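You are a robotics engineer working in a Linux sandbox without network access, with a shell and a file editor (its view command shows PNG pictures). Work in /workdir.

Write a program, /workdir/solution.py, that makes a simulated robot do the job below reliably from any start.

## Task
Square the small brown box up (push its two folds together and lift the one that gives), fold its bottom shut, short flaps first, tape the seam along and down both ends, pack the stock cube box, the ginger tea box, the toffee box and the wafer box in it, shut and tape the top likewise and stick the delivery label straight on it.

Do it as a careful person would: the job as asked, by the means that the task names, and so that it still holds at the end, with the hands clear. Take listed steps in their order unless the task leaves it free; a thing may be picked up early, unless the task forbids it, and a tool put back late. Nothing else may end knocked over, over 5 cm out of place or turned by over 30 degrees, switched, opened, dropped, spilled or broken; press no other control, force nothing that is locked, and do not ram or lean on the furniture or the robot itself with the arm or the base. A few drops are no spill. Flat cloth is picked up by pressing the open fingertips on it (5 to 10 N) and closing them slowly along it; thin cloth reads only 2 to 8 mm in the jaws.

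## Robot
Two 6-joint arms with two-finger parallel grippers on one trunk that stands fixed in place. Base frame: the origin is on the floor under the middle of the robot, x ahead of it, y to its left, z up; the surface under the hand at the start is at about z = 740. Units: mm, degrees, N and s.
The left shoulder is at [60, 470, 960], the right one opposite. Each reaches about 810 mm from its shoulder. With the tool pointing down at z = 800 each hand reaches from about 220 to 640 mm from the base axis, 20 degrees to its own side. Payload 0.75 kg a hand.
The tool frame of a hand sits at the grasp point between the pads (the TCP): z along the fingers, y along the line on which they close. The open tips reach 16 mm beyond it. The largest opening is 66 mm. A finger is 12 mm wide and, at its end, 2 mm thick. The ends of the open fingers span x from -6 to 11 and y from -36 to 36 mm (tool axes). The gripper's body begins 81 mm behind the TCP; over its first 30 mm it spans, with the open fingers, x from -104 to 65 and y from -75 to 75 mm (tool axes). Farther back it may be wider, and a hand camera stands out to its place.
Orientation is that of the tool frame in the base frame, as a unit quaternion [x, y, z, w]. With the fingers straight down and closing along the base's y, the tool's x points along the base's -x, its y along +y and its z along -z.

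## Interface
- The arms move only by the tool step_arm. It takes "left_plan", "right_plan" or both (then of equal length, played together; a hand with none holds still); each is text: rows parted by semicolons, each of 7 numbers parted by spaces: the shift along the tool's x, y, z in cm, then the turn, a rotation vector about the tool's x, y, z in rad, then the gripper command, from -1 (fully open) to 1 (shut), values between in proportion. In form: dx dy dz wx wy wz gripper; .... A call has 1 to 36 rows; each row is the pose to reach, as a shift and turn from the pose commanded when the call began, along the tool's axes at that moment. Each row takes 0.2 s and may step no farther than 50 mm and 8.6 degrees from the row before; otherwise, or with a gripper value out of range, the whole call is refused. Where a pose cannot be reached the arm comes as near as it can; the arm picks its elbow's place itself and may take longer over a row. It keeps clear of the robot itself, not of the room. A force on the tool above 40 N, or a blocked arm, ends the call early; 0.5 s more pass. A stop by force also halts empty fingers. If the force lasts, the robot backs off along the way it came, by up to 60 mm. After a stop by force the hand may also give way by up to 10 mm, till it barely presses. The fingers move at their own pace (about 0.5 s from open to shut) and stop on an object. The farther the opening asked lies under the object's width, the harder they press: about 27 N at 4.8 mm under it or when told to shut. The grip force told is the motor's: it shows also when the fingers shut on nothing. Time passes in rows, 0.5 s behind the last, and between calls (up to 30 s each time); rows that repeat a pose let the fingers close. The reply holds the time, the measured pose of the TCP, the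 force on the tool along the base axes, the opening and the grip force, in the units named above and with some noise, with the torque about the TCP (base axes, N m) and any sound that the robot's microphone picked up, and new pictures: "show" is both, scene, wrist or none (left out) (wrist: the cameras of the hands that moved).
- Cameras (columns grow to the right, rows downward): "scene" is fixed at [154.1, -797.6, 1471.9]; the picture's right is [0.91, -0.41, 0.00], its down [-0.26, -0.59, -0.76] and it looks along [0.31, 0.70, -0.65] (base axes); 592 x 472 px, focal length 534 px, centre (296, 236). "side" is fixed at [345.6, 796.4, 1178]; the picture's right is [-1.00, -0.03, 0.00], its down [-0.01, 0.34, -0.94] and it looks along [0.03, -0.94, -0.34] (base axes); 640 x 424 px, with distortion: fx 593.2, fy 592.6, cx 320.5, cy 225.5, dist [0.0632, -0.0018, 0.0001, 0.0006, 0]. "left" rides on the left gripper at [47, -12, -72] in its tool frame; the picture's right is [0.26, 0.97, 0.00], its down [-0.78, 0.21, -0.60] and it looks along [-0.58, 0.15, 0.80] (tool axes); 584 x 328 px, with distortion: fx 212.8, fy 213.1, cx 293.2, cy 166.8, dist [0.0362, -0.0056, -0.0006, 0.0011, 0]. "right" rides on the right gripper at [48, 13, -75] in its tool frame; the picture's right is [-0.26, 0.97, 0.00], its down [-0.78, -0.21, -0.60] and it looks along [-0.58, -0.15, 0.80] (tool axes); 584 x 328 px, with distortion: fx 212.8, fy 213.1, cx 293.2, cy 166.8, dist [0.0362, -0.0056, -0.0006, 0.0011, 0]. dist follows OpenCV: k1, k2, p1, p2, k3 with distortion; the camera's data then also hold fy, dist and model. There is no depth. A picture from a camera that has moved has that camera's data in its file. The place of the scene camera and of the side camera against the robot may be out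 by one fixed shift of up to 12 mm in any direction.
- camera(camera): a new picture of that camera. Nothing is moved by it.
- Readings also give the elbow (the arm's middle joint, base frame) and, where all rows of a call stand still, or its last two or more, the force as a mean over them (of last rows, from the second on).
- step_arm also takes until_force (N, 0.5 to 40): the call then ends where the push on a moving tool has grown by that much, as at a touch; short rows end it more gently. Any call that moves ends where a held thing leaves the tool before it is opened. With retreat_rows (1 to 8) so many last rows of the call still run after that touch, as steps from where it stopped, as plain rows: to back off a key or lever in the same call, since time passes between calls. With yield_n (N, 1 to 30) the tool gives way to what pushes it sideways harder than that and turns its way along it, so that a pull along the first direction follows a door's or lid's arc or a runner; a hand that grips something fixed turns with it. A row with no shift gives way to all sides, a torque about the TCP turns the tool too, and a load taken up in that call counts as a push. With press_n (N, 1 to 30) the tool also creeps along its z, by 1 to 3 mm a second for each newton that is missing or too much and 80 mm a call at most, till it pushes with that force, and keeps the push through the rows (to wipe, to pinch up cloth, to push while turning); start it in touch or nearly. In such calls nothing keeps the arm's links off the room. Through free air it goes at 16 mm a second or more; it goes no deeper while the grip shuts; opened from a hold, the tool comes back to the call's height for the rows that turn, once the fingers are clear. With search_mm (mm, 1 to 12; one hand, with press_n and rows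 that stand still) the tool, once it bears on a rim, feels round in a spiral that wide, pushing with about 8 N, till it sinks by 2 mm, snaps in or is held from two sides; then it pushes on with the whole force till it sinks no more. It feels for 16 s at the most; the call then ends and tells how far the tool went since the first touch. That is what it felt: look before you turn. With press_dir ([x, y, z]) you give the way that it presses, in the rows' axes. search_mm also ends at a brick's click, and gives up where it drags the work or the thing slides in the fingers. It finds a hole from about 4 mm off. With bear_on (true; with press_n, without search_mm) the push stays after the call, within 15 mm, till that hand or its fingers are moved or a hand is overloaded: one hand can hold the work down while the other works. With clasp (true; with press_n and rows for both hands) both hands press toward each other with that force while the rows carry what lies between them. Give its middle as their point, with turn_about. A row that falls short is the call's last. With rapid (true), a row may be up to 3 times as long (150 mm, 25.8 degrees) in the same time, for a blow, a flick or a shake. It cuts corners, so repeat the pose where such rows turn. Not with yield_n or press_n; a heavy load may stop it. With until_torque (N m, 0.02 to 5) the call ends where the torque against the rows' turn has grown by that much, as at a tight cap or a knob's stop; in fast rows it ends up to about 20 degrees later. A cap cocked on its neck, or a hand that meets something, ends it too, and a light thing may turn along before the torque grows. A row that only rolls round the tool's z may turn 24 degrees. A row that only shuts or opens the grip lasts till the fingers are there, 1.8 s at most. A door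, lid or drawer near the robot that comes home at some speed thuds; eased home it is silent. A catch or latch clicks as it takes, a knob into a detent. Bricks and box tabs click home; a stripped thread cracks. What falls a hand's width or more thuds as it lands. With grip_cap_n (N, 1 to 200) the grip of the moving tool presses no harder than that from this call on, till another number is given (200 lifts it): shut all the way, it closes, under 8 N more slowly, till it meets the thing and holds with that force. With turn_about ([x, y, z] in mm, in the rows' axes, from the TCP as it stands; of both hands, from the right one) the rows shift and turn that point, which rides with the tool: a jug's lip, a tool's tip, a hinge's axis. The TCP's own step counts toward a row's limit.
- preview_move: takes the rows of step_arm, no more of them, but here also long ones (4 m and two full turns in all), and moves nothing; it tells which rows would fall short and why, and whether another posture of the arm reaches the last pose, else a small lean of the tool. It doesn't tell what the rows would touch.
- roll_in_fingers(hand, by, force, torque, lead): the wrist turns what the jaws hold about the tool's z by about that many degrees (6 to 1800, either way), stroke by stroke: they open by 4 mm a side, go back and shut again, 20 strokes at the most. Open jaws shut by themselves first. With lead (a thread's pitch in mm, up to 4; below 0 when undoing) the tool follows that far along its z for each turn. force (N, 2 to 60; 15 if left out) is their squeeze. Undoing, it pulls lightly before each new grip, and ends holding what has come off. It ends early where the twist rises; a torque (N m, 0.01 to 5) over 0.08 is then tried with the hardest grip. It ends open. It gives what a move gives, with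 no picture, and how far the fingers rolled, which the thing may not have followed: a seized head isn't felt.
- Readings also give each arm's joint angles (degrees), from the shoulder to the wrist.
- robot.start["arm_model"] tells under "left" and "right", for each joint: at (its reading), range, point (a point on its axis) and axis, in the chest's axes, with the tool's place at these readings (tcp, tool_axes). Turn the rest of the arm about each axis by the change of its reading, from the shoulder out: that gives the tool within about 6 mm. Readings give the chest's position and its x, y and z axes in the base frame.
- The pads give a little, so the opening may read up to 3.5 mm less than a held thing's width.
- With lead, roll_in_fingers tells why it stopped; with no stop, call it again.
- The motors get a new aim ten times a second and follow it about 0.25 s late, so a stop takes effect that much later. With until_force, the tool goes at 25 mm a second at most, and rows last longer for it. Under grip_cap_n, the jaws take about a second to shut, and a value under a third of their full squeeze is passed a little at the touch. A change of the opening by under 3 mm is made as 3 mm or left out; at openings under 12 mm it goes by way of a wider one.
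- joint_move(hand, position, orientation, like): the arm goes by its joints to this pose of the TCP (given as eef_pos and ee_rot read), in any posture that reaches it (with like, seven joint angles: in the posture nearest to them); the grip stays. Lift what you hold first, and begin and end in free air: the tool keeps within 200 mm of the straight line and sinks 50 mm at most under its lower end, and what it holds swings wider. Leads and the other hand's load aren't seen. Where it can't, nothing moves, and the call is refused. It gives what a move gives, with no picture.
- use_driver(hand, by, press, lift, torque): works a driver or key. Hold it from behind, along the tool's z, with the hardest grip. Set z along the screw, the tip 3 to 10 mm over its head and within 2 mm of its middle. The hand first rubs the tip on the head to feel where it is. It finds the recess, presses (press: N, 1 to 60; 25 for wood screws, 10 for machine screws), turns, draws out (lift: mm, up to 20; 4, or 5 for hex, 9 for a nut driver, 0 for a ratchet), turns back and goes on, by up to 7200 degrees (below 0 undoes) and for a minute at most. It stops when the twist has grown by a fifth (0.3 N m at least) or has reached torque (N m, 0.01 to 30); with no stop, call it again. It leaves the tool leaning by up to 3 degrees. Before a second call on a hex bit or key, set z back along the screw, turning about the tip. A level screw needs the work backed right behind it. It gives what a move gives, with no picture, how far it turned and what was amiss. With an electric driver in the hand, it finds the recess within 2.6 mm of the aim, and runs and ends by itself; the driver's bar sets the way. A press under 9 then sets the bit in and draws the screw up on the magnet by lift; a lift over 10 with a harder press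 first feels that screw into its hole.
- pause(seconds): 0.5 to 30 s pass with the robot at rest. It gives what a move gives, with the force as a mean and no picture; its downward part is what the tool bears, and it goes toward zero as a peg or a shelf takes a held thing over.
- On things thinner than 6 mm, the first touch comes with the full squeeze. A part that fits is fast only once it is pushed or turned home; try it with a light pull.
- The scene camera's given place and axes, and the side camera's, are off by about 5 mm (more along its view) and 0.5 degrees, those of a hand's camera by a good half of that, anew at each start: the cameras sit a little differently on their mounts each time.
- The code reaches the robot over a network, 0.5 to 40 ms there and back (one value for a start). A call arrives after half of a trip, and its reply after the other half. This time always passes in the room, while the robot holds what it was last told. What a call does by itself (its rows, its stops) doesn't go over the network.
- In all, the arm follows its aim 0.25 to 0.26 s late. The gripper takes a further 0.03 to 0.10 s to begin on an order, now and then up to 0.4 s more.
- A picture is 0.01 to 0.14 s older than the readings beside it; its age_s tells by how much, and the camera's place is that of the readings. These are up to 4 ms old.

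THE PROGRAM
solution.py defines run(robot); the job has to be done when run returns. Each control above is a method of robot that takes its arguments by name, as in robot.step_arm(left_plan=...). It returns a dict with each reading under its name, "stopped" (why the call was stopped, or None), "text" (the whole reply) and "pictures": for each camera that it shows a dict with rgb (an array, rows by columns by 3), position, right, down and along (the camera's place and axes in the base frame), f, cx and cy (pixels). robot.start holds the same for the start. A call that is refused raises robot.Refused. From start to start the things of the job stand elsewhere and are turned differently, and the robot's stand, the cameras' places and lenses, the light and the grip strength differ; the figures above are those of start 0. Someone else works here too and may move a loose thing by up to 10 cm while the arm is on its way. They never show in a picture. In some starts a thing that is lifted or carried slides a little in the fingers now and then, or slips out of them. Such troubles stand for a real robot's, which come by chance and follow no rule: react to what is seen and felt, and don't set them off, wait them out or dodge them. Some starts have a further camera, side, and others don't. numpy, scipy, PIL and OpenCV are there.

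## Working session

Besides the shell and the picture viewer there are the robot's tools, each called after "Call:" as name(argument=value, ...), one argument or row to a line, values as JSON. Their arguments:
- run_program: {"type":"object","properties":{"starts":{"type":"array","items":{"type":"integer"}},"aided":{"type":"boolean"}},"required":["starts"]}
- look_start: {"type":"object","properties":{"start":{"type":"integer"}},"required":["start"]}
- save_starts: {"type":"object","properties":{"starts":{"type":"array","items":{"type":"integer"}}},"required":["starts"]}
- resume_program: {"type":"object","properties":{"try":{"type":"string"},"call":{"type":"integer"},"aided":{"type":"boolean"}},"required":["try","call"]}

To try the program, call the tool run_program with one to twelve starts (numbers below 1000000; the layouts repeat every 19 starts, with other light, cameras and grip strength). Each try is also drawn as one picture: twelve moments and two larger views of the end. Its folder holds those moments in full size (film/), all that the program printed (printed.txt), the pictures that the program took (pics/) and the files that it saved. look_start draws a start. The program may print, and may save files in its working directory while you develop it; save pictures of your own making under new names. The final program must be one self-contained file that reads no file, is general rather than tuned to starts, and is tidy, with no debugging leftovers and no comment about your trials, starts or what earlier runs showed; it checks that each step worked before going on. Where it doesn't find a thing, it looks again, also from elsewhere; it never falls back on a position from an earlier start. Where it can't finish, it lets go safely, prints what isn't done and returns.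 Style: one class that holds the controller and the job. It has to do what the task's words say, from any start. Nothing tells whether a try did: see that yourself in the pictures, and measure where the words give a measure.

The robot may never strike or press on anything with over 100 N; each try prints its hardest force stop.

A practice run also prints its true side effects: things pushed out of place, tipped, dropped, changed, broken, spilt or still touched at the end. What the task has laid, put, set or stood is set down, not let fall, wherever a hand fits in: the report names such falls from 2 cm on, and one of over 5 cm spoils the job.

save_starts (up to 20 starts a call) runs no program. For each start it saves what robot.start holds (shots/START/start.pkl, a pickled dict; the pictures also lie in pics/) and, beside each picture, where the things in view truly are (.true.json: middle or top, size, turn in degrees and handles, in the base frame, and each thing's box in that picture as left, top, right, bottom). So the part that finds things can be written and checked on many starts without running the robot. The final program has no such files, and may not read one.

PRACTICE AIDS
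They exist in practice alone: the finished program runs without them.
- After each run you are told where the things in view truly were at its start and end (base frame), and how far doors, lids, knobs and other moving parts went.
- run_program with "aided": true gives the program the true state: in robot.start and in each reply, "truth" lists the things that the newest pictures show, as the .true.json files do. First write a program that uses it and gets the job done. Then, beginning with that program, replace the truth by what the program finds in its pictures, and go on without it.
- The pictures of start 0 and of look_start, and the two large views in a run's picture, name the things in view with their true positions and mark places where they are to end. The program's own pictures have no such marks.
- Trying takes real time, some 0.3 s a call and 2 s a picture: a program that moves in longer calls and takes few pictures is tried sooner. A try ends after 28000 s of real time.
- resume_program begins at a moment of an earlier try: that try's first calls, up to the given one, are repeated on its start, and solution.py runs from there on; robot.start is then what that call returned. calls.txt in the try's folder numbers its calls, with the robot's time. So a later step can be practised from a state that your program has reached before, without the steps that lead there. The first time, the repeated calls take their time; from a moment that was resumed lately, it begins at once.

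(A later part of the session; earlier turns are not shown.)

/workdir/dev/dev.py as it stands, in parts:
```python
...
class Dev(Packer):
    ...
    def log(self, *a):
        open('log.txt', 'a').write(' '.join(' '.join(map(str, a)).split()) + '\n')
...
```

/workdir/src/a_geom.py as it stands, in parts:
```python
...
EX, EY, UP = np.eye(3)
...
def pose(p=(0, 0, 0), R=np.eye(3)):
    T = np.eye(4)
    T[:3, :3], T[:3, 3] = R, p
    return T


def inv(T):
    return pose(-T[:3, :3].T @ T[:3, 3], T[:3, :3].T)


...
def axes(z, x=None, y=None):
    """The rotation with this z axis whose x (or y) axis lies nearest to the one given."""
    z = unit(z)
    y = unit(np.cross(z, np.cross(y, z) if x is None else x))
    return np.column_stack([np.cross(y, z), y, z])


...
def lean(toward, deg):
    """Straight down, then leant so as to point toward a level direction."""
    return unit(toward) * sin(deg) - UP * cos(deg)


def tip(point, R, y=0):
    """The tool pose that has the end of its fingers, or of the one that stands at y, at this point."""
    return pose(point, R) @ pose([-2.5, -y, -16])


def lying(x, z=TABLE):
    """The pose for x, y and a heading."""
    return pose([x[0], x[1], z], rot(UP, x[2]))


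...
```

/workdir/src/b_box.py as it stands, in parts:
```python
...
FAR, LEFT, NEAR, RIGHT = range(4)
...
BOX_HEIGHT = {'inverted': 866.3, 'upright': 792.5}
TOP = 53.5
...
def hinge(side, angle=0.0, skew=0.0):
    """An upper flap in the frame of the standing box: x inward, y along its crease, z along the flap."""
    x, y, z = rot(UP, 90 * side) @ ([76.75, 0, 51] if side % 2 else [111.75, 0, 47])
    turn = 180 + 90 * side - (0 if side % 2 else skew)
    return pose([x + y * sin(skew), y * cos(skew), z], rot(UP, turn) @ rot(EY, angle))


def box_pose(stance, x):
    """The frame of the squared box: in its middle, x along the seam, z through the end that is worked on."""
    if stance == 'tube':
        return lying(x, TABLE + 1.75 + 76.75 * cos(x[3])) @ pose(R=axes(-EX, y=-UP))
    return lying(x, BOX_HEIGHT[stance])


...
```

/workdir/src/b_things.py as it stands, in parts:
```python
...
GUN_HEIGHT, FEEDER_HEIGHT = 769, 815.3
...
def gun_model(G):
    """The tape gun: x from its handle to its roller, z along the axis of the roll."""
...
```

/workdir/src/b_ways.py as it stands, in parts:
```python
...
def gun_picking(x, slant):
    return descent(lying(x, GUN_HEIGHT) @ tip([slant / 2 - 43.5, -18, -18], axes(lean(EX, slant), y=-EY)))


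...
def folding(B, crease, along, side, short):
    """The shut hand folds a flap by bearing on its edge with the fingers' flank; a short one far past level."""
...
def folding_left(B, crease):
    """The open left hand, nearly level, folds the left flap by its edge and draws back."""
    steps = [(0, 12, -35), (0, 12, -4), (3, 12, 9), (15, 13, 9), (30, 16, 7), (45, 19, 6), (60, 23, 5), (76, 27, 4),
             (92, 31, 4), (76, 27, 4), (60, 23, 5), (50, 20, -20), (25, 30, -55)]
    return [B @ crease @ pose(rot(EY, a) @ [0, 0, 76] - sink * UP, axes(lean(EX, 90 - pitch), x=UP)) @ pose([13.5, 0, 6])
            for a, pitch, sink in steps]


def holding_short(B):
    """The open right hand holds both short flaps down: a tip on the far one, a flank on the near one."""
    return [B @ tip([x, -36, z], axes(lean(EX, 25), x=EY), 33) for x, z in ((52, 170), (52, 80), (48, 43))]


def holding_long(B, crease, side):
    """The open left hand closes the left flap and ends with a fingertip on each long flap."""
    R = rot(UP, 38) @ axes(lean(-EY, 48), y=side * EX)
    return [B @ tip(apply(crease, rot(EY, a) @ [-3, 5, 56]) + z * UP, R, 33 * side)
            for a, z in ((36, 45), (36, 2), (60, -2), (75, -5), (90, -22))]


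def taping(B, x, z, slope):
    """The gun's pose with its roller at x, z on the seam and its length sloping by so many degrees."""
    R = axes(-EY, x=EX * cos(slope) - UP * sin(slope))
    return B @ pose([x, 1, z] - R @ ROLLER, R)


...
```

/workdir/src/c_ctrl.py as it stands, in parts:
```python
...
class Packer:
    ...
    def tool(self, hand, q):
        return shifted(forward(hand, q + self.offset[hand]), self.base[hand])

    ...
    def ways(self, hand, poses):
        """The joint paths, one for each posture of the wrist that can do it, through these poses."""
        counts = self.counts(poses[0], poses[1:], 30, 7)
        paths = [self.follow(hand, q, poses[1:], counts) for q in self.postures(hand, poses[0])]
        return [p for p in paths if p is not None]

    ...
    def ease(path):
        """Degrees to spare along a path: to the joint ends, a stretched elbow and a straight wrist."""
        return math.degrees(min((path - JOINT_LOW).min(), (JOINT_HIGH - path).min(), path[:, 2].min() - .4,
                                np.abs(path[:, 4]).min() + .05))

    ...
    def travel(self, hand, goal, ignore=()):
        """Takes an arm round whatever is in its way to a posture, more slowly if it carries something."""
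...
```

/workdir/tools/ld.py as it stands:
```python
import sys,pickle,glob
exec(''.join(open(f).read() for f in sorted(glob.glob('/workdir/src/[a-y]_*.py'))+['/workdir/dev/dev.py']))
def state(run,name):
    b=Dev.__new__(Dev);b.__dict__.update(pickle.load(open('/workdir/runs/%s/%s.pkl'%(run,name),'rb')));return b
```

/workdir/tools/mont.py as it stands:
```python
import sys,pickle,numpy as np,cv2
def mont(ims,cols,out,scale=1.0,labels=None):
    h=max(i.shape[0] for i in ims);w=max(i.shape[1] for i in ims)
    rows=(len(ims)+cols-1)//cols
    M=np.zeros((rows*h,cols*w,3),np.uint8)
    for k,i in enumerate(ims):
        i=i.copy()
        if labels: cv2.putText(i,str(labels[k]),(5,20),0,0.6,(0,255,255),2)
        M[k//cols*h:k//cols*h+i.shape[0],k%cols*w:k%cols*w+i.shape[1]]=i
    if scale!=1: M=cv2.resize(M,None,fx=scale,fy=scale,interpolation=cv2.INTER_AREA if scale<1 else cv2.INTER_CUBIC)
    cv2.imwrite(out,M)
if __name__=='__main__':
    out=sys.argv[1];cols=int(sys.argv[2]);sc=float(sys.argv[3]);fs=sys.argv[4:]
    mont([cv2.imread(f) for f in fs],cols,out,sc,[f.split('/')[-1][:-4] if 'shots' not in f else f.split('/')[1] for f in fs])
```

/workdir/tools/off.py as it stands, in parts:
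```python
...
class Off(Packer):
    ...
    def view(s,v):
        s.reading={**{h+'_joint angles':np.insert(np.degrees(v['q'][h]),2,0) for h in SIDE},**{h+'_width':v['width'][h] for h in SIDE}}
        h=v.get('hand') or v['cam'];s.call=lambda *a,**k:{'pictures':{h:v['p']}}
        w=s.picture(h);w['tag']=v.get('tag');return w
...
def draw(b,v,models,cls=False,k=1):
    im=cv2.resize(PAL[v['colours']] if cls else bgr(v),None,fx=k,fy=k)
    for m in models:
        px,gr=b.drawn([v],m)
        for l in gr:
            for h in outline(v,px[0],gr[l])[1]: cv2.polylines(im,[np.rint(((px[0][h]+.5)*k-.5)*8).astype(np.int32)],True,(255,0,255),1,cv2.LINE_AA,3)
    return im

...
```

Call:
run_program(
  starts=[1,4,9,17],
  aided=true,
)

```text
start 1: the program ran to its end; ended at 155 s after 57 calls; force stops 1, the hardest at 48 N; side effects: order carton right is still touched; order carton back is still touched; order carton is still touched; picture: runs/045_start1/film.png
truly, at the start (base frame, mm): stock cube box middle [301.0, 81.0, 755.0], turned 11.0 degrees; small brown box inside top [327.0, -147.0, 818.0], turned -64.0 degrees; ginger tea box middle [289.0, 215.0, 760.0], turned 27.0 degrees; toffee box middle [429.0, 60.0, 756.0], turned 164.0 degrees; wafer box middle [425.0, 203.0, 759.0], turned 168.0 degrees; delivery label middle [573.0, 167.0, 815.0], turned -78.0 degrees; small brown box left wall middle [352.0, -96.0, 748.0], turned to 2.0 degrees (shut 90.0, open 0.0); small brown box back wall middle [432.0, -263.0, 751.0], turned to 178.0 degrees (shut 90.0, open 0.0); small brown box front bottom flap middle [288.0, -166.0, 742.0], turned to 0.0 degrees (shut 90.0, open 0.0); small brown box front top flap middle [448.0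, -90.0, 742.0], turned to 0.0 degrees (shut 90.0, open 0.0); small brown box left bottom flap middle [276.0, -133.0, 748.0], turned to 0.0 degrees (shut 90.0, open 0.0); small brown box left top flap middle [429.0, -60.0, 748.0], turned to 0.0 degrees (shut 90.0, open 0.0); small brown box back bottom flap middle [352.0, -302.0, 751.0], turned to 0.0 degrees (shut 90.0, open 0.0); small brown box back top flap middle [513.0, -225.0, 751.0], turned to 0.0 degrees (shut 90.0, open 0.0); small brown box right wall middle [448.0, -295.0, 744.0], turned to 2.0 degrees (shut 90.0, open 0.0); small brown box right bottom flap middle [371.0, -332.0, 744.0], turned to -0.0 degrees (shut 90.0, open 0.0)
truly, at the end (base frame, mm): stock cube box middle [301.0, 81.0, 755.0], turned 11.0 degrees; small brown box inside top [331.0, -155.0, 821.0], turned -65.0 degrees; ginger tea box middle [289.0, 215.0, 760.0], turned 27.0 degrees; toffee box middle [429.0, 60.0, 756.0], turned 164.0 degrees; wafer box middle [425.0, 203.0, 759.0], turned 168.0 degrees; delivery label middle [573.0, 167.0, 815.0], turned -78.0 degrees; small brown box back wall middle [435.0, -269.0, 750.0], turned to 178.0 degrees (shut 90.0, open 0.0); small brown box left wall middle [356.0, -102.0, 752.0], turned to 2.0 degrees (shut 90.0, open 0.0); small brown box right top flap middle [527.0, -265.0, 743.0], turned to 0.0 degrees (shut 90.0, open 0.0); small brown box left top flap middle [433.0, -66.0, 752.0], turned to 0.0 degrees (shut 90.0, open 0.0); small brown box right bottom flap middle [374.0, -337.0, 743.0], turned to 0.0 degrees (shut 90.0, open 0.0); small brown box back top flap middle [516.0, -231.0, 750.0], turned to 0.0 degrees (shut 90.0, open 0.0); small brown box back bottom flap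 middle [355.0, -308.0, 750.0], turned to 0.0 degrees (shut 90.0, open 0.0); small brown box front top flap middle [451.0, -96.0, 744.0], turned to -0.0 degrees (shut 90.0, open 0.0); small brown box left bottom flap middle [279.0, -139.0, 752.0], turned to 0.0 degrees (shut 90.0, open 0.0); red tape gun middle [440.0, -515.0, 769.0], turned 27.0 degrees
truly, parts that move: small brown box left wall turns from 90 (shut) to 0 (open) degrees: 2 at the start, 2 to 2 on the way, 2 at the end; small brown box back wall turns from 90 (shut) to 0 (open) degrees: 178 at the start, 178 to 178 on the way, 178 at the end; small brown box front bottom flap turns from 90 (shut) to 0 (open) degrees: 0 at the start, 0 to 0 on the way, 0 at the end; small brown box front top flap turns from 90 (shut) to 0 (open) degrees: 0 at the start, 0 to 0 on the way, -0 at the end; small brown box left bottom flap turns from 90 (shut) to 0 (open) degrees: 0 at the start, 0 to 0 on the way, 0 at the end; small brown box left top flap turns from 90 (shut) to 0 (open) degrees: 0 at the start, 0 to 0 on the way, 0 at the end; small brown box back bottom flap turns from 90 (shut) to 0 (open) degrees: 0 at the start, 0 to 0 on the way, 0 at the end; small brown box back top flap turns from 90 (shut) to 0 (open) degrees: 0 at the start, 0 to 0 on the way, 0 at the end
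Could not square the box: a move ended early: stopped in row 7 (left hand): the force on the tool passed its limit at 48 N (the readings are from after the stop); the commanded pose is now the measured one.

start 4: the program ran to its end; ended at 277 s after 93 calls; force stops 0; side effects: none; picture: runs/045_start4/film.png
truly, at the start (base frame, mm): small brown box middle [401.0, -155.0, 742.0], turned -88.0 degrees; stock cube box middle [257.0, 144.0, 755.0], turned -22.0 degrees; small brown box inside top [356.0, -157.0, 818.0], turned -88.0 degrees; ginger tea box middle [259.0, 260.0, 760.0], turned 14.0 degrees; toffee box middle [431.0, 62.0, 756.0], turned 32.0 degrees; wafer box middle [412.0, 204.0, 759.0], turned -18.0 degrees; delivery label middle [546.0, 127.0, 815.0], turned -71.0 degrees; small brown box left wall middle [399.0, -120.0, 748.0], turned to 2.0 degrees (shut 90.0, open 0.0); small brown box left bottom flap middle [315.0, -124.0, 748.0], turned to 0.0 degrees (shut 90.0, open 0.0); small brown box front bottom flap middle [312.0, -159.0, 742.0], turned to 0.0 degrees (shut 90.0, open 0.0); small brown box left top flap middle [484.0, -117.0, 748.0], turned to 0.0 degrees (shut 90.0, open 0.0); small brown box front top flap middle [490.0, -152.0, 742.0], turned to 0.0 degrees (shut 90.0, open 0.0); small brown box back wall middle [407.0, -305.0, 751.0], turned to 178.0 degrees (shut 90.0, open 0.0); small brown box back bottom flap middle [318.0, -309.0, 751.0], turned to 0.0 degrees (shut 90.0, open 0.0); small brown box back top flap middle [496.0, -302.0, 751.0], turned to 0.0 degrees (shut 90.0, open 0.0); label feeder middle [570.0, 135.0, 777.0], turned -71.0 degrees
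truly, at the end (base frame, mm): small brown box middle [399.0, -101.0, 866.0], turned 167.0 degrees; stock cube box middle [257.0, 144.0, 755.0], turned -22.0 degrees; small brown box inside top [381.0, -176.0, 911.0], turned 167.0 degrees; ginger tea box middle [259.0, 260.0, 760.0], turned 14.0 degrees; toffee box middle [431.0, 62.0, 756.0], turned 32.0 degrees; wafer box middle [412.0, 204.0, 759.0], turned -18.0 degrees; delivery label middle [546.0, 127.0, 815.0], turned -71.0 degrees; small brown box back bottom flap middle [357.0, -250.0, 955.0], turned to -1.4 degrees (shut 90.0, open 0.0); small brown box right bottom flap middle [302.0, -158.0, 931.0], turned to 62.3 degrees (shut 90.0, open 0.0); small brown box back wall middle [357.0, -249.0, 866.0], turned to 92.8 degrees (shut 90.0, open 0.0); small brown box right wall middle [269.0, -149.0, 866.0], turned to 87.2 degrees (shut 90.0, open 0.0); small brown box left bottom flap middle [454.0, -191.0, 930.0], turned to 63.2 degrees (shut 90.0, open 0.0); small brown box front bottom flap middle [399.0, -100.0, 955.0], turned to -1.0 degrees (shut 90.0, open 0.0); small brown box back top flap middle [357.0, -248.0, 778.0], turned to 1.0 degrees (shut 90.0, open 0.0); small brown box left wall middle [487.0, -200.0, 866.0], turned to 87.2 degrees (shut 90.0, open 0.0); small brown box right top flap middle [269.0, -149.0, 782.0], turned to 0.0 degrees (shut 90.0, open 0.0)
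truly, parts that move: small brown box left wall turns from 90 (shut) to 0 (open) degrees: 2 at the start, 2 to 89.5 on the way, 87.2 at the end; small brown box left bottom flap turns from 90 (shut) to 0 (open) degrees: 0 at the start, 0 to 124.8 on the way, 63.2 at the end; small brown box front bottom flap turns from 90 (shut) to 0 (open) degrees: 0 at the start, -1 to 0.4 on the way, -1 at the end; small brown box left top flap turns from 90 (shut) to 0 (open) degrees: 0 at the start, 0 to 0 on the way, 0 at the end; small brown box front top flap turns from 90 (shut) to 0 (open) degrees: 0 at the start, 0 to 0.8 on the way, 0.8 at the end; small brown box back wall turns from 90 (shut) to 0 (open) degrees: 178 at the start, 90.5 to 178 on the way, 92.8 at the end; small brown box back bottom flap turns from 90 (shut) to 0 (open) degrees: 0 at the start, -10.8 to 0.2 on the way, -1.4 at the end; small brown box back top flap turns from 90 (shut) to 0 (open) degrees: 0 at the start, -0.5 to 1 on the way, 1 at the end
Could not shut and tape its bottom: the left hand cannot get at its work.

start 9: the program ran to its end; ended at 241 s after 87 calls; force stops 0; side effects: none; picture: runs/045_start9/film.png
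truly, at the start (base frame, mm): small brown box middle [405.0, -105.0, 742.0], turned -84.0 degrees; stock cube box middle [408.0, 68.0, 755.0], turned 171.0 degrees; small brown box inside top [360.0, -110.0, 818.0], turned -84.0 degrees; ginger tea box middle [328.0, 271.0, 760.0], turned 85.0 degrees; toffee box middle [442.0, 170.0, 756.0], turned 96.0 degrees; wafer box middle [589.0, 260.0, 759.0], turned -172.0 degrees; delivery label middle [610.0, 132.0, 815.0], turned -111.0 degrees; small brown box left bottom flap middle [316.0, -79.0, 748.0], turned to 0.0 degrees (shut 90.0, open 0.0); small brown box front bottom flap middle [316.0, -114.0, 742.0], turned to 0.0 degrees (shut 90.0, open 0.0); small brown box left wall middle [401.0, -70.0, 748.0], turned to 2.0 degrees (shut 90.0, open 0.0); small brown box back bottom flap middle [332.0, -263.0, 751.0], turned to 0.0 degrees (shut 90.0, open 0.0); small brown box back wall middle [420.0, -254.0, 751.0], turned to 178.0 degrees (shut 90.0, open 0.0); small brown box left top flap middle [485.0, -61.0, 748.0], turned to 0.0 degrees (shut 90.0, open 0.0); small brown box front top flap middle [493.0, -96.0, 742.0], turned to 0.0 degrees (shut 90.0, open 0.0); small brown box right bottom flap middle [339.0, -298.0, 744.0], turned to -0.0 degrees (shut 90.0, open 0.0); small brown box right wall middle [424.0, -289.0, 744.0], turned to 2.0 degrees (shut 90.0, open 0.0)
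truly, at the end (base frame, mm): small brown box middle [403.0, -106.0, 866.0], turned 165.0 degrees; stock cube box middle [408.0, 68.0, 755.0], turned 171.0 degrees; small brown box inside top [383.0, -180.0, 911.0], turned 165.0 degrees; ginger tea box middle [328.0, 271.0, 760.0], turned 85.0 degrees; toffee box middle [442.0, 170.0, 756.0], turned 96.0 degrees; wafer box middle [589.0, 260.0, 759.0], turned -172.0 degrees; delivery label middle [610.0, 132.0, 815.0], turned -111.0 degrees; small brown box back bottom flap middle [357.0, -254.0, 955.0], turned to -1.4 degrees (shut 90.0, open 0.0); small brown box right bottom flap middle [304.0, -160.0, 932.0], turned to 60.5 degrees (shut 90.0, open 0.0); small brown box back wall middle [357.0, -253.0, 866.0], turned to 92.7 degrees (shut 90.0, open 0.0); small brown box right wall middle [272.0, -151.0, 866.0], turned to 87.3 degrees (shut 90.0, open 0.0); small brown box left bottom flap middle [455.0, -198.0, 930.0], turned to 63.5 degrees (shut 90.0, open 0.0); small brown box front bottom flap middle [403.0, -105.0, 955.0], turned to -1.3 degrees (shut 90.0, open 0.0); small brown box back top flap middle [357.0, -252.0, 778.0], turned to 1.1 degrees (shut 90.0, open 0.0); small brown box right top flap middle [272.0, -150.0, 782.0], turned to 0.1 degrees (shut 90.0, open 0.0); small brown box left wall middle [488.0, -208.0, 866.0], turned to 87.3 degrees (shut 90.0, open 0.0)
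truly, parts that move: small brown box left bottom flap turns from 90 (shut) to 0 (open) degrees: 0 at the start, 0 to 125.7 on the way, 63.5 at the end; small brown box front bottom flap turns from 90 (shut) to 0 (open) degrees: 0 at the start, -1.3 to 0.5 on the way, -1.3 at the end; small brown box left wall turns from 90 (shut) to 0 (open) degrees: 2 at the start, 2 to 91.8 on the way, 87.3 at the end; small brown box back bottom flap turns from 90 (shut) to 0 (open) degrees: 0 at the start, -9.7 to 1 on the way, -1.4 at the end; small brown box back wall turns from 90 (shut) to 0 (open) degrees: 178 at the start, 88.2 to 178 on the way, 92.7 at the end; small brown box left top flap turns from 90 (shut) to 0 (open) degrees: 0 at the start, 0 to 0 on the way, 0 at the end; small brown box front top flap turns from 90 (shut) to 0 (open) degrees: 0 at the start, 0 to 0.8 on the way, 0.3 at the end; small brown box right bottom flap turns from 90 (shut) to 0 (open) degrees: -0 at the start, -0 to 120.2 on the way, 60.5 at the end
Could not shut and tape its bottom: the left hand cannot get at its work.

start 17: the program ran to its end; ended at 419 s after 161 calls; force stops 0; side effects: order carton back bottom is still touched; order carton front bottom is still touched; order gun is still touched; picture: runs/045_start17/film.png
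truly, at the start (base frame, mm): small brown box middle [460.0, -143.0, 742.0], turned -124.0 degrees; stock cube box middle [283.0, -21.0, 755.0], turned 27.0 degrees; small brown box inside top [423.0, -118.0, 818.0], turned -124.0 degrees; ginger tea box middle [271.0, 144.0, 760.0], turned -119.0 degrees; toffee box middle [459.0, 93.0, 756.0], turned 177.0 degrees; wafer box middle [428.0, 205.0, 759.0], turned 154.0 degrees; delivery label middle [566.0, 138.0, 815.0], turned -107.0 degrees; small brown box back bottom flap middle [303.0, -217.0, 751.0], turned to 0.0 degrees (shut 90.0, open 0.0); small brown box front bottom flap middle [387.0, -93.0, 742.0], turned to 0.0 degrees (shut 90.0, open 0.0); small brown box left bottom flap middle [410.0, -66.0, 748.0], turned to 0.0 degrees (shut 90.0, open 0.0); small brown box right bottom flap middle [287.0, -249.0, 744.0], turned to -0.0 degrees (shut 90.0, open 0.0); small brown box back wall middle [377.0, -267.0, 751.0], turned to 178.0 degrees (shut 90.0, open 0.0); small brown box left wall middle [480.0, -113.0, 748.0], turned to 2.0 degrees (shut 90.0, open 0.0); small brown box right wall middle [357.0, -296.0, 744.0], turned to 2.0 degrees (shut 90.0, open 0.0); label feeder middle [590.0, 130.0, 777.0], turned -107.0 degrees; small brown box back top flap middle [451.0, -317.0, 751.0], turned to 0.0 degrees (shut 90.0, open 0.0)
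truly, at the end (base frame, mm): small brown box middle [387.0, -77.0, 866.0], turned 169.0 degrees; stock cube box middle [308.0, 245.0, 755.0], turned 61.0 degrees; small brown box inside top [373.0, -153.0, 911.0], turned 169.0 degrees; ginger tea box middle [271.0, 144.0, 760.0], turned -119.0 degrees; toffee box middle [490.0, 288.0, 756.0], turned -164.0 degrees; wafer box middle [428.0, 205.0, 759.0], turned 154.0 degrees; delivery label middle [566.0, 138.0, 815.0], turned -107.0 degrees; small brown box front bottom flap middle [380.0, -115.0, 917.0], turned to 90.3 degrees (shut 90.0, open 0.0); small brown box back bottom flap middle [365.0, -191.0, 917.0], turned to 90.3 degrees (shut 90.0, open 0.0); small brown box right bottom flap middle [300.0, -140.0, 913.0], turned to 90.0 degrees (shut 90.0, open 0.0); red tape gun middle [451.0, -163.0, 1073.0], turned 64.0 degrees; small brown box left bottom flap middle [445.0, -166.0, 913.0], turned to 90.0 degrees (shut 90.0, open 0.0); small brown box back wall middle [358.0, -228.0, 866.0], turned to 90.4 degrees (shut 90.0, open 0.0); small brown box right wall middle [263.0, -132.0, 866.0], turned to 89.6 degrees (shut 90.0, open 0.0); small brown box left wall middle [482.0, -174.0, 866.0], turned to 89.6 degrees (shut 90.0, open 0.0); small brown box front top flap middle [387.0, -78.0, 778.0], turned to 1.4 degrees (shut 90.0, open 0.0)
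truly, parts that move: small brown box back bottom flap turns from 90 (shut) to 0 (open) degrees: 0 at the start, -11.1 to 90.3 on the way, 90.3 at the end; small brown box front bottom flap turns from 90 (shut) to 0 (open) degrees: 0 at the start, -0.4 to 90.3 on the way, 90.3 at the end; small brown box left bottom flap turns from 90 (shut) to 0 (open) degrees: 0 at the start, 0 to 119.9 on the way, 90 at the end; small brown box right bottom flap turns from 90 (shut) to 0 (open) degrees: -0 at the start, -0 to 127.8 on the way, 90 at the end; small brown box back wall turns from 90 (shut) to 0 (open) degrees: 178 at the start, 87.5 to 178 on the way, 90.4 at the end; small brown box left wall turns from 90 (shut) to 0 (open) degrees: 2 at the start, 2 to 92.6 on the way, 89.6 at the end; small brown box right wall turns from 90 (shut) to 0 (open) degrees: 2 at the start, 2 to 92.5 on the way, 89.6 at the end; small brown box back top flap turns from 90 (shut) to 0 (open) degrees: 0 at the start, -0.6 to 1.8 on the way, 1.4 at the end
Could not shut and tape its bottom: the tape did not take.
```

```bash
cd /workdir; cat > lg <<'E'
#!/bin/bash
# lg run from to [regex to drop]
awk -v a=$2 -v b=$3 '{n=($1=="fit"||$1==">"||$1=="TROUBLE")?$2:($1=="SAW"||$1=="MARK")?m:$1; m=n; if(n+0>=a&&n+0<=b)print}' /workdir/runs/$1/log.txt | grep -Ev "${4:-travel.*\| *$}" | sed -E 's/ t=[0-9]+//; s/(seal|pack|square)\///; s/\/move//; s/ w66.0| w65.9| w66.1| w0.0| w0.1//g; s/ \| *$//; s/ \| \|/ |/; s/-0([] ])/0\1/g'
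E
chmod +x lg; ./lg 045_start1 40 60; echo; ./lg 045_start17 40 170
```

```text
fit 47 survey/adjust:1083 [ 401.1 -198.6 -64.9 0.3 0.5 0.1 -0.8 0.1] hits [85 117 76 107 122 71 98 81 103 79 160 67 98 111 102 163 67 105] of [118 162 78 139 140 117 129 113 129 114 194 120 130 137 103 185 123 120] doubt 8.7
fit 47 survey/fit:1098 [ 438.4 -517.2 26.6] hits [0 40 0 40 0 22 0 29 1 2 0 13 14 43 33 28 0 4] of [0 45 0 45 0 29 0 33 3 7 0 22 20 60 43 34 0 7] doubt 0.3
fit 47 survey/fit:1098 [574.6 163.1 10.4] hits [26 0 29 7 0 0 32 0 0 15 0 0 0 0 0 20 0 8] of [27 0 29 7 0 0 39 0 0 17 0 0 0 0 0 24 0 20] doubt 0.6
fit 47 survey/fit:1098 [ 686.3 -189.6 13.2] hits [10 9 8 11 18 0 19 9 10 12 0 0 0 13 8 23 4 25] of [16 9 29 11 18 0 38 9 10 23 0 0 0 13 8 23 6 25] doubt 0.5
fit 47 survey/fit:1098 [304.1 79.5 11.2 0. ] hits [27 2 0 0 20 38 0 0 17 0 0 0 0 0 0 0 0 0] of [27 16 0 0 26 38 11 0 44 2 0 0 0 0 0 0 0 0] doubt 0.4
fit 47 survey/fit:1098 [292.4 215.2 27.7 0. ] hits [22 0 0 0 21 0 0 0 0 0 0 0 0 0 0 0 0 0] of [31 0 0 0 26 0 0 0 0 0 0 0 0 0 0 0 0 0] doubt 1.4
fit 47 survey/fit:1098 [432.1 57.9 -16.5 0. ] hits [22 19 31 17 11 9 43 0 5 20 34 0 0 0 0 16 0 0] of [22 19 31 17 11 10 43 0 7 50 44 0 0 0 0 20 0 0] doubt 0.4
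fit 47 survey/fit:1098 [429.7 202.9 -12.1 0. ] hits [16 4 14 0 9 0 20 0 0 0 0 0 0 0 0 7 0 0] of [24 4 32 0 9 0 20 0 0 0 0 0 0 0 0 10 0 0] doubt 1.1
MARK 1 call 47
fit 49 see/fit:1021 [ 403.8 -198.7 -65.2] hits [104] of [109] doubt 0.8
SAW flat [404 -199 -65] error [4 -3 -1]
fit 51 see/fit:1021 [ 401.3 -200.5 -65.1] hits [182] of [210] doubt 0.3
SAW flat [401 -200 -65] error [1 -5 -1]
fit 54 confirm:1275 [ 398.3 -205.1 -63.2] hits [102] of [141] doubt 0.5
55 move:1276 | L [343 -3 755] e[-2 -1 4] F[-5 10 10] | R [472 -349 764] e[0 -2 1] F[-1 -1 5]
56 move:1277 | L [351 -15 756] e[-3 5 5] F[1 -2 0] | R [471 -346 765] e[7 -16 2] F[2 -2 1]
> 56 stopped in row 7 (left hand): the force on the tool passed its limit at 48 N (the readings are from after the stop); the commanded pose is now the measured one
TROUBLE 56 square the box Trouble('a move ended early: stopped in row 7 (left hand): the force on the tool passed its limit at 48 N (the readings are from after the stop); the commanded pose is now the measured one') ['square:1277', 'both:1199', 'move:827', 'play:796']

fit 45 survey/adjust:1083 [ 418.2 -210.1 -124.4 0.6 -1.1 0.8 -0.8 -0.8] hits [131 160 59 95 128 180 142 144 139 147 175 108 120 133 132 135 77 72] of [153 165 80 95 150 198 159 171 187 218 197 134 120 147 156 149 80 75] doubt 8.7
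fit 45 survey/fit:1098 [ 490.9 -492.9 24.2] hits [0 33 4 38 4 0 15 2 8 0 6 0 12 12 45 0 15 1] of [0 35 6 45 49 0 39 9 10 0 6 0 13 21 62 0 16 4] doubt 0.3
fit 45 survey/fit:1098 [564.2 132.8 -17.7] hits [29 0 30 2 0 0 0 52 0 0 16 0 0 0 1 4 0 0] of [29 0 30 4 0 0 0 52 0 0 53 0 0 0 1 6 0 0] doubt 0.3
fit 45 survey/fit:1098 [ 705.3 -169.2 -1. ] hits [5 9 7 10 0 19 35 16 12 15 32 15 0 0 27 16 0 0] of [5 9 13 14 0 20 37 29 13 27 32 27 0 0 27 18 0 0] doubt 0.4
fit 45 survey/fit:1098 [283.2 -25.2 26.3 0. ] hits [28 11 0 0 17 8 10 0 12 13 0 10 74 0 6 6 32 25] of [30 34 0 0 37 9 13 0 13 13 0 25 78 0 22 16 32 37] doubt 0.3
fit 45 survey/fit:1098 [273.7 141.5 61.1 0. ] hits [33 0 0 0 1 5 0 0 0 0 0 14 0 0 9 15 0 0] of [33 2 0 0 1 13 0 0 0 0 0 17 0 0 18 15 0 0] doubt 0.8
fit 45 survey/fit:1098 [459.7 88.8 -3.7 0. ] hits [22 0 28 24 0 19 21 26 0 0 20 10 0 0 0 0 0 0] of [22 0 28 28 0 36 32 32 0 0 28 12 0 0 0 0 0 0] doubt 0.5
fit 45 survey/fit:1098 [428.8 198.6 153.1 0. ] hits [19 0 18 0 0 8 18 0 0 0 0 10 0 0 0 0 0 0] of [25 0 27 0 0 21 18 0 0 0 0 15 0 0 0 0 0 0] doubt 0.7
MARK 1 call 45
fit 47 see/fit:1021 [ 419.1 -210.6 -124.2] hits [138] of [152] doubt 0.4
SAW flat [419 -211 -124] error [0 -6 0]
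fit 49 make_room/shift_goods/lift_goods/take/see/fit:1021 [458.6 85.7 -3.8 0. ] hits [52] of [65] doubt 0.5
SAW toffee box [459 86 -4 0] error [0 -7 -1]
51 make_room/shift_goods/lift_goods/take:1117 | L [454 86 810] e[-2 0 -2] F[1 -1 2]
52 make_room/shift_goods/lift_goods/take/settle:1118 | L [453 87 806] e[-3 1 -6] F[-4 3 1]
fit 53 make_room/shift_goods/lift_goods/take/confirm:1119 [458.8 85.3 -3.5 0. ] hits [49] of [90] doubt 0.2
54 make_room/shift_goods/lift_goods/take:1120 | L [454 87 768] e[-3 1 -2] F[2 -1 2]
55 make_room/shift_goods/lift_goods/take/jaws:1121 | L [453 88 765] e[-3 2 -5] F[0 1 2] w47.5
56 make_room/shift_goods/lift_goods:1160 | L [455 86 875] e[-2 0 -5] F[0 1 -2] w47.5 | toffe [461 89 866] y177 t0
57 make_room/shift_goods/put/reach/travel:852 | L [486 279 876] e[-1 -1 -4] F[5 -3 -1] w47.5 | toffe [492 285 869] y-164 t0
58 make_room/shift_goods/put:1131 | L [485 280 811] e[-2 0 -1] F[1 1 0] w47.5 | toffe [491 286 804] y-164 t0
59 make_room/shift_goods/put/settle:1132 | L [485 280 809] e[-2 0 -3] F[0 0 0] w47.5 | toffe [491 286 802] y-164 t0
60 make_room/shift_goods/put:1133 | L [486 281 767] e[-1 2 -3] F[2 -1 1] w47.5 | toffe [491 287 760] y-164 t0
61 make_room/shift_goods/put/jaws:1135 | L [485 282 767] e[-2 2 -3] F[1 0 2] | toffe [490 288 756] y-164 t0
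62 make_room/shift_goods/put:1136 | L [487 282 876] e[-1 2 -4] F[0 0 -2]
fit 64 make_room/shift_goods/lift_goods/take/see/fit:1021 [283.8 -27.2 25.9 0. ] hits [48] of [59] doubt 0.5
SAW stock cube box [284 -27 26 0] error [1 -6 -1]
66 make_room/shift_goods/lift_goods/take:1117 | L [280 -28 808] e[-2 0 -2] F[1 0 0]
67 make_room/shift_goods/lift_goods/take/settle:1118 | L [280 -29 808] e[-2 0 -2] F[1 0 2]
fit 68 make_room/shift_goods/lift_goods/take/confirm:1119 [283.7 -27.5 25.7 0. ] hits [39] of [84] doubt 0.4
69 make_room/shift_goods/lift_goods/take:1120 | L [279 -28 766] e[-2 0 -2] F[0 -1 1]
70 make_room/shift_goods/lift_goods/take/jaws:1121 | L [279 -26 763] e[-2 2 -5] F[1 -1 3] w45.4
71 make_room/shift_goods/lift_goods:1160 | L [279 -28 871] e[-2 1 -7] F[0 0 -3] w45.4 | stock [284 -24 864] y27 t0
72 make_room/shift_goods/put/reach/travel:852 | L [307 238 876] e[-1 0 -2] F[3 -3 0] w45.4 | stock [308 244 871] y61 t0
73 make_room/shift_goods/put:1131 | L [307 238 809] e[-1 1 -1] F[1 -2 1] w45.4 | stock [308 245 804] y61 t0
74 make_room/shift_goods/put/settle:1132 | L [308 239 808] e[-1 1 -2] F[0 0 1] w45.4
75 make_room/shift_goods/put:1133 | L [308 238 767] e[-1 1 -1] F[1 -2 1] w45.4 | stock [308 245 762] y61 t0
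76 make_room/shift_goods/put/jaws:1135 | L [308 239 766] e[-1 1 -2] F[0 0 1] | stock [308 245 755] y61 t0
77 make_room/shift_goods/put:1136 | L [308 239 875] e[-1 1 -3] F[0 0 -3]
79 make_room:1266 | R [417 -167 806] e[-1 -2 -5] F[-1 0 -2] | small [443 -73 742] y-105 t0
fit 81 see/fit:1021 [ 425.6 -150.2 -105.2] hits [146] of [165] doubt 0.3
SAW flat [426 -150 -105] error [3 -5 0]
fit 84 confirm:1275 [ 426.4 -151.5 -107.1] hits [127] of [163] doubt 0.5
85 move:1276 | L [446 55 755] e[-1 3 2] F[-10 11 12] | R [380 -308 763] e[0 -1 0] F[1 0 3] | small [443 -73 745] y-105 t2
86 move:1277 | L [449 45 755] e[8 12 3] F[-9 17 11] | R [386 -295 762] e[0 -7 0] F[-7 -10 7] | small [444 -70 746] y-105 t2
87 move:1278 | R [391 -281 831] e[1 -12 -5] F[-2 -11 -1] | lw 29
88 move:1279 | R [408 -227 892] e[4 -8 2] F[-6 -8 7] | lw 62 | small [445 -73 746] y-104 t2
89 move:1280 | L [439 10 770] e[6 12 -6] F[1 5 -3] | R [415 -200 917] e[5 0 11] F[-3 -6 11] | lw 92 | small [435 -108 755] y-104 t7
90 move:1281 | R [415 -198 916] e[6 3 16] F[0 -1 19]
91 move:1282 | L [464 115 872] e[0 0 -5] F[4 -2 -2] | lw 85 | small [433 -107 742] y-103 t0
92 move:1283 | R [402 -232 924] e[2 1 -3] F[2 2 -3] | lw 79 | small [427 -139 742] y-104 t0
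93 move:1283 | R [396 -250 970] e[0 0 -5] F[-1 0 -2] | lw 76
fit 95 see/fit:1021 [ 423.6 -156.4 -14.6 15.6 -0.2 0. 0. -3.1] hits [94] of [106] doubt 1.0
SAW tube [424 -156 -15 16 0 0 0 -3] error [2 3 -1]
MARK 2 call 95
99 stand_up:1294 | R [325 -161 893] e[0 -1 -1] F[-1 -2 2]
100 stand_up/jaws:1295 | R [326 -161 893] e[1 0 0] F[-2 -2 3] w2.9 | bbf -11 lw 61 | small [429 -102 745] y-105 t3
101 stand_up:1298 | R [353 -229 982] e[0 -1 -3] F[0 0 1] w2.5 | bbf -2 lw 76 | small [409 -83 882] y174 t88
102 stand_up:1298 | R [355 -230 963] e[1 -1 1] F[-2 0 7] w2.5 | bbf 0 | small [412 -82 868] y174 t90
103 stand_up/jaws:1299 | R [354 -230 959] e[0 -2 -2] F[-1 -1 2] w50.4 | small [411 -82 866] y174 t90
104 stand_up:1300 | R [324 -224 1030] e[1 1 -6] F[1 0 -3] w50.4
fit 106 stand_up/see/fit:1021 [ 382.7 -155.3 -6.4 9.8 -4.9 2.1 26.6 -4.7] hits [108] of [127] doubt 0.7
SAW inverted [383 -155 -6 10 -5 2 27 -5] error [-1 0 0]
MARK 3 call 106
109 shut/fold:1368 | R [261 -139 999] e[0 -2 0] F[1 1 2]
110 shut/fold:1369 | R [311 -152 905] e[2 -1 2] F[2 2 5] | bbf -2 btf 2 lw 87 rbf 128 | small [399 -86 868] y170 t90
111 shut:1383 | R [322 -155 1025] e[0 0 -5] F[0 0 -3] | rbf 65 | small [396 -85 866] y170 t90
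fit 113 shut/see/fit:1021 [ 381.4 -161.6 -10.1 2.7 -1. 3. 65.9 0.5] hits [124] of [132] doubt 0.5
SAW inverted [381 -162 -10 3 -1 3 66 0] error [1 -1 0]
115 shut/fold:1368 | R [502 -181 999] e[-1 0 -1] F[0 0 3]
116 shut/fold:1369 | R [453 -169 905] e[-2 1 3] F[-5 -4 2] | lbf 120 | small [403 -87 866] y171 t90
117 shut:1383 | R [441 -167 1025] e[-1 0 -5] F[-2 -2 -3] | lbf 61 | small [401 -87 866] y170 t90
fit 119 shut/see/fit:1021 [ 386.9 -162.5 -9.9 2.6 68.9 2.3 65.9 -2.2] hits [111] of [120] doubt 0.5
SAW inverted [387 -163 -10 3 69 2 66 -2] error [2 -1 0]
123 shut:1391 | R [394 -202 947] e[-2 1 0] F[0 0 4] | lbf 63
124 shut:1392 | R [393 -203 912] e[2 -1 2] F[3 0 5] w65.5 | lbf 95 rbf 92 | small [392 -85 866] y171 t90
125 shut:1393 | L [402 -97 1007] e[0 -1 -2] F[1 0 1]
126 shut:1394 | L [396 -149 987] e[3 1 12] F[-3 6 7] | fbf 37
127 shut:1395 | R [351 -194 1025] e[1 1 -5] F[1 0 -2] | lbf 88 rbf 82
128 shut:1396 | L [390 -175 928] e[1 0 9] F[-4 7 5] | btf 0 fbf 88 rbf 90 | small [391 -79 866] y171 t90
129 shut:1397 | L [365 58 1075] e[-1 -1 -5] F[4 -2 0] | fbf 42 rbf 84
130 shut/see/travel:1015 | R [156 -272 1135] e[0 1 -2] F[1 3 3] | ftf 2
fit 131 shut/see/fit:1021 [ 377.9 -154.3 -9.1 2.4 106.7 70.3 85. -3.5] hits [121] of [137] doubt 0.5
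SAW inverted [378 -154 -9 2 107 70 85 -3] error [4 0 0]
134 shut/fold:1368 | R [412 -250 1004] e[0 0 0] F[0 0 1]
135 shut/fold:1369 | R [423 -191 935] e[1 0 6] F[1 1 9] | bbf 90 fbf 35 lw 90 rbf 90 | small [388 -75 866] y169 t90
137 shut:1405 | L [357 -147 937] e[2 -5 26] F[0 -1 13] | fbf 90 lbf 90
138 shut:1406 | R [423 -250 1023] e[1 1 -5] F[0 0 -3] | small [387 -77 866] y169 t90
fit 140 shut/see/fit:1021 [ 373.7 -153.7 -11.4 0.2 76.7 111.3 84.5 91.3] hits [120] of [125] doubt 0.5
SAW inverted [374 -154 -11 0 77 111 84 91] error [1 -1 0]
fit 142 tape/see/fit:1021 [ 490. -491.4 25. ] hits [90] of [116] doubt 0.3
SAW tape gun [490 -491 25] error [-1 -3 -1]
fit 145 tape/take/see/fit:1021 [ 487.1 -492. 24.8] hits [122] of [136] doubt 0.2
SAW tape gun [487 -492 25] error [-4 -4 -1]
147 tape/take:1117 | R [455 -528 807] e[-2 -3 0] F[-1 0 2] w43.9
148 tape/take/settle:1118 | R [456 -528 808] e[-1 -2 0] F[1 0 2] w43.9
fit 149 tape/take/confirm:1119 [ 486.4 -492.2 24.7] hits [100] of [163] doubt 0.1
150 tape/take:1120 | R [456 -527 765] e[-1 -2 0] F[0 0 2] w43.9
151 tape/take/jaws:1121 | R [457 -528 765] e[0 -2 0] F[1 0 2] w22.0
fit 152 tape/gun_in_hand:1431 [-0.7 0.6 2.3] hits [61] of [124] doubt 0.2
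153 tape:1434 | R [455 -528 880] e[-2 -3 -5] F[0 0 -8] w22.0 | red t [492 -488 865] y24 t26
154 tape/reach/travel:852 | R [658 -336 1121] e[0 1 -5] F[-5 0 -4] w22.0 | red t [677 -306 1079] y61 t122
155 tape/reach/travel:852 | R [547 -182 1107] e[1 1 -5] F[-5 -1 -5] w22.0 | red t [568 -163 1062] y71 t118
fit 156 tape/gun_in_hand:1437 [ 3.4 19.8 -7.1] hits [22] of [90] doubt 3.6
157 tape/roll:1423 | R [521 -193 1047] e[1 0 -10] F[6 1 -5] w22.0 | red t [541 -181 999] y68 t109 phi 87 roller [129 6 -11]
158 tape/roll:1423 | R [500 -195 1049] e[7 -7 -7] F[10 0 -4] w22.0 | red t [524 -184 1003] y54 t109 phi 81 roller [128 0 -10]
159 tape/roll:1423 | R [500 -192 1101] e[7 -4 -9] F[4 0 -8] w22.0 | red t [523 -182 1054] y53 t108 phi 81 roller [125 2 41]
160 tape/roll:1423 | R [430 -175 1121] e[1 1 -3] F[6 2 1] w22.0 | red t [451 -163 1073] y64 t110 phi 85 roller [42 6 62]
TROUBLE 160 shut and tape its bottom Trouble('the tape did not take') ['seal:1464', 'tape:1444']
```

```bash
cd /workdir
cat > /tmp/t.py <<'E'
exec(open('/workdir/tools/off.py').read())
b=Off(14)
def e(h,ws):return max([b.ease(p) for w in ws for p in b.ways(h,w)]+[-9])
outline_ = ((160, 60, 85), (126, -5, 85), (126, 66, 85), (0, 62, 80), (-122, 62, 40), (-122, 0, 40), (-150, 0, 72))
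G=pose();grip=inv(lying([0,0,0],GUN_HEIGHT))@gun_picking([0,0,0],19)[2]
S={'foldL':lambda B:e('left',[folding_left(B,hinge(LEFT))]),'holdL':lambda B:min(e('left',[holding_long(B,hinge(LEFT),s) for s in(1,-1)]),e('left',[[B @ tip([40, 56, TOP + z], axes(lean(-EY, 55), y=EX)) for z in (25, -22)]])),
'tape':lambda B:e('right',[[taping(B,*s)@grip for s in outline_]]),'foldR':lambda B:min([e('right',[folding(B,hinge(f),-55*(f==RIGHT),s,f!=RIGHT) for s in(1,-1)]) for f in(NEAR,FAR,RIGHT)]+[e('right',[holding_short(B)])])}
print('cols x=350,370,390,410 | y=-120,-140,-160,-180')
for n,f in S.items():
  for st in BOX_HEIGHT:
    for yaw in (-15,-5,5):
        print('%-6s'%n,st[:3],'%3d'%yaw,' |'.join(''.join('%3d'%f(box_pose(st,[x,y,yaw])) for y in(-120,-140,-160,-180)) for x in(350,370,390,410)))
E
python3 /tmp/t.py; ./lg 045_start4 55 95 'travel|fit' | cut -c1-170;  cat > tools/pk.py <<'E'
exec(open('/workdir/tools/off.py').read())
def load(run,n):
    d=pickle.load(open('/workdir/runs/%s/%03d.pk'%(run,n),'rb'));b=Off();b.offset,b.base,b.mount,b.cast,b.known,b.stance=[d[k] for k in('offset','base','mount','cast','known','stance')];b.d=d
    b.truth={t['name']:dict(t,n=0) for t in d['truth'] or []};b.n=0
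    return b,b.view(d)
E
cat > /tmp/t.py <<'E'
exec(open('/workdir/tools/pk.py').read())
ims=[]
for n in (152,156):
    b,v=load('045_start17',n);grip=inv(lying([0,0,0],GUN_HEIGHT))@gun_picking([0,0,0],19)[2]
    ims+=[draw(b,v,[gun_model(b.tool('right',v['joints'])@inv(grip))],c) for c in(0,1)]
mont(ims,2,'view/a.png')
E
python3 /tmp/t.py
```

```text
cols x=350,370,390,410 | y=-120,-140,-160,-180
foldL  inv -15  19 15  9  2 | 16 11  5 -9 | 12  6 -9 -9 |  7 -9 -9 -9
foldL  inv  -5  23 19 15 10 | 20 17 12  6 | 18 13  8  0 | 14 10  3 -9
foldL  inv   5  26 23 19 15 | 24 20 16 12 | 21 18 13  8 | 19 15 10  3
foldL  upr -15  12  8  3 -9 |  9  5 -9 -9 |  5  0 -9 -9 |  1 -9 -9 -9
foldL  upr  -5  16 12  9  4 | 13 10  6  0 | 11  7  2 -9 |  8  3 -9 -9
foldL  upr   5  18 15 12  8 | 16 13 10  5 | 14 11  7  2 | 12  8  4 -9
holdL  inv -15  18 17 13  8 | 17 13  8 -9 | 12  8 -9 -9 |  7 -9 -9 -9
holdL  inv  -5  21 24 22 18 | 22 22 19 15 | 22 19 15 11 | 19 15 11  4
holdL  inv   5  30 26 22 18 | 29 25 21 16 | 27 24 19 14 | 25 21 17 12
holdL  upr -15   9 10  6  2 | 10  6  2 -9 |  6  2 -9 -9 |  1 -9 -9 -9
holdL  upr  -5  13 16 15 11 | 13 15 12  8 | 13 12  9  5 | 12  9  5  0
holdL  upr   5  23 19 16 12 | 22 18 14 10 | 20 17 13  8 | 18 15 11  6
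tape   inv -15   8  8 -9 -9 |  9  9  9  8 | 11 11 11 10 | 12 12 12 12
tape   inv  -5  12 11  9 -9 | 13 13 11 10 | 15 15 13 11 | 17 16 15 12
tape   inv   5  12  9 -9 -9 | 13 10  7  4 | 14 11  8  6 | -3  5 10  7
tape   upr -15  24 23 19 15 | 25 23 19 16 | 26 24 20 16 | 27 24 21 17
tape   upr  -5  17 13 10  6 | 17 13  9  6 | 18 14 10  6 | 18 14 11  7
tape   upr   5   8  4  0 -9 |  8  4  1 -9 |  9  6  2 -9 | 11  8  4  2
foldR  inv -15  -9  1  3  5 | -9 -9  2  4 | -9 -9  0  3 | -9 -9 -9  1
foldR  inv  -5   1  4  6  8 | -9  2  5  7 | -9 -9  3  6 | -9 -9  1  4
foldR  inv   5   4  7 10 12 |  2  6  9 11 | -9  4  7 10 | -9 -9  5  8
foldR  upr -15  10 13 15 17 |  7 12 14 16 |  2  8 12 15 | -9  3  9 13
foldR  upr  -5  13 16 17 16 | 10 14 16 16 |  6 12 15 15 | -9  7 13 14
foldR  upr   5  14 14 14 13 | 13 13 13 12 |  9 13 15 17 | -2  9 13 18
58 move:1276 | L [378 -29 755] e[-2 -1 4] F[-5 6 6] | R [389 -394 763] e[0 0 1] F[-1 -2 10] | small [401 -155 746] y-88 t2
59 move:1277 | L [385 -39 754] e[5 9 3] F[-12 28 17] | R [390 -383 763] e[2 -8 1] F[-4 -12 9] | small [405 -157 746] y-88 t2
60 move:1278 | R [388 -367 834] e[0 -12 -2] F[0 -10 -1] | lw 30
61 move:1279 | R [390 -311 893] e[4 -8 3] F[0 -6 5] | lw 62 | small [406 -159 746] y-88 t2
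62 move:1280 | L [386 -74 761] e[4 13 -15] F[2 5 -4] | R [388 -284 915] e[4 -1 9] F[-4 -5 12] | lw 89 | small [407 -192 750] y-88 t5
63 move:1281 | R [388 -282 914] e[4 3 15] F[-3 -3 27]
64 move:1282 | L [379 36 873] e[2 1 -4] F[3 -4 -2] | lw 84 | small [407 -192 742] y-88 t0
65 move:1283 | R [384 -319 924] e[-2 -1 -2] F[-1 0 -2] | lw 78 | small [407 -224 742] y-88 t0
66 move:1283 | R [385 -336 973] e[-1 -1 -2] F[0 0 -2] | lw 76
SAW tube [416 -239 2 13 1 1 1 -1] error [9 2 0]
MARK 2 call 68
72 stand_up:1294 | R [319 -254 895] e[-3 -1 -2] F[0 0 2]
73 stand_up/jaws:1295 | R [321 -255 895] e[-1 -2 -1] F[1 -1 4] w3.1 | bbf -11 lw 65 | small [403 -198 743] y-89 t1
74 stand_up:1298 | R [373 -232 1019] e[1 -1 -2] F[-3 -2 -2] w2.3 | bbf -2 lw 78 | small [405 -91 915] y174 t88
75 stand_up:1298 | R [373 -232 965] e[1 0 3] F[2 1 16] w2.3 | bbf 0 | small [406 -88 866] y174 t90
76 stand_up/jaws:1299 | R [373 -232 961] e[1 0 -1] F[1 0 1] w50.3
77 stand_up:1300 | R [392 -234 1037] e[-1 0 -2] F[-4 -3 -2] w50.3
SAW inverted [390 -160 -6 12 0 3 24 27] error [9 2 0]
MARK 3 call 79
82 shut/fold:1368 | R [267 -147 999] e[0 0 -1] F[0 0 2]
83 shut/fold:1369 | R [316 -162 905] e[2 1 2] F[3 0 5] | bbf -1 lw 87 rbf 124 | small [396 -100 867] y167 t90
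84 shut:1383 | R [326 -168 1027] e[-1 -1 -3] F[0 0 -1] | rbf 62
SAW inverted [385 -171 -13 3 -2 3 68 1] error [11 3 0]
88 shut/fold:1368 | R [506 -198 998] e[0 0 -2] F[-1 0 0]
89 shut/fold:1369 | R [457 -182 904] e[-1 2 2] F[-6 -2 3] | lbf 125 | small [399 -100 867] y167 t90
90 shut:1383 | R [445 -179 1024] e[-1 2 -6] F[0 1 -3] | lbf 63
SAW inverted [389 -171 -12 3 69 3 66 -4] error [11 4 1]
TROUBLE 92 shut and tape its bottom Trouble('the left hand cannot get at its work') ['seal:1463', 'shut:1390', 'together:1194', 'reach:849']
```

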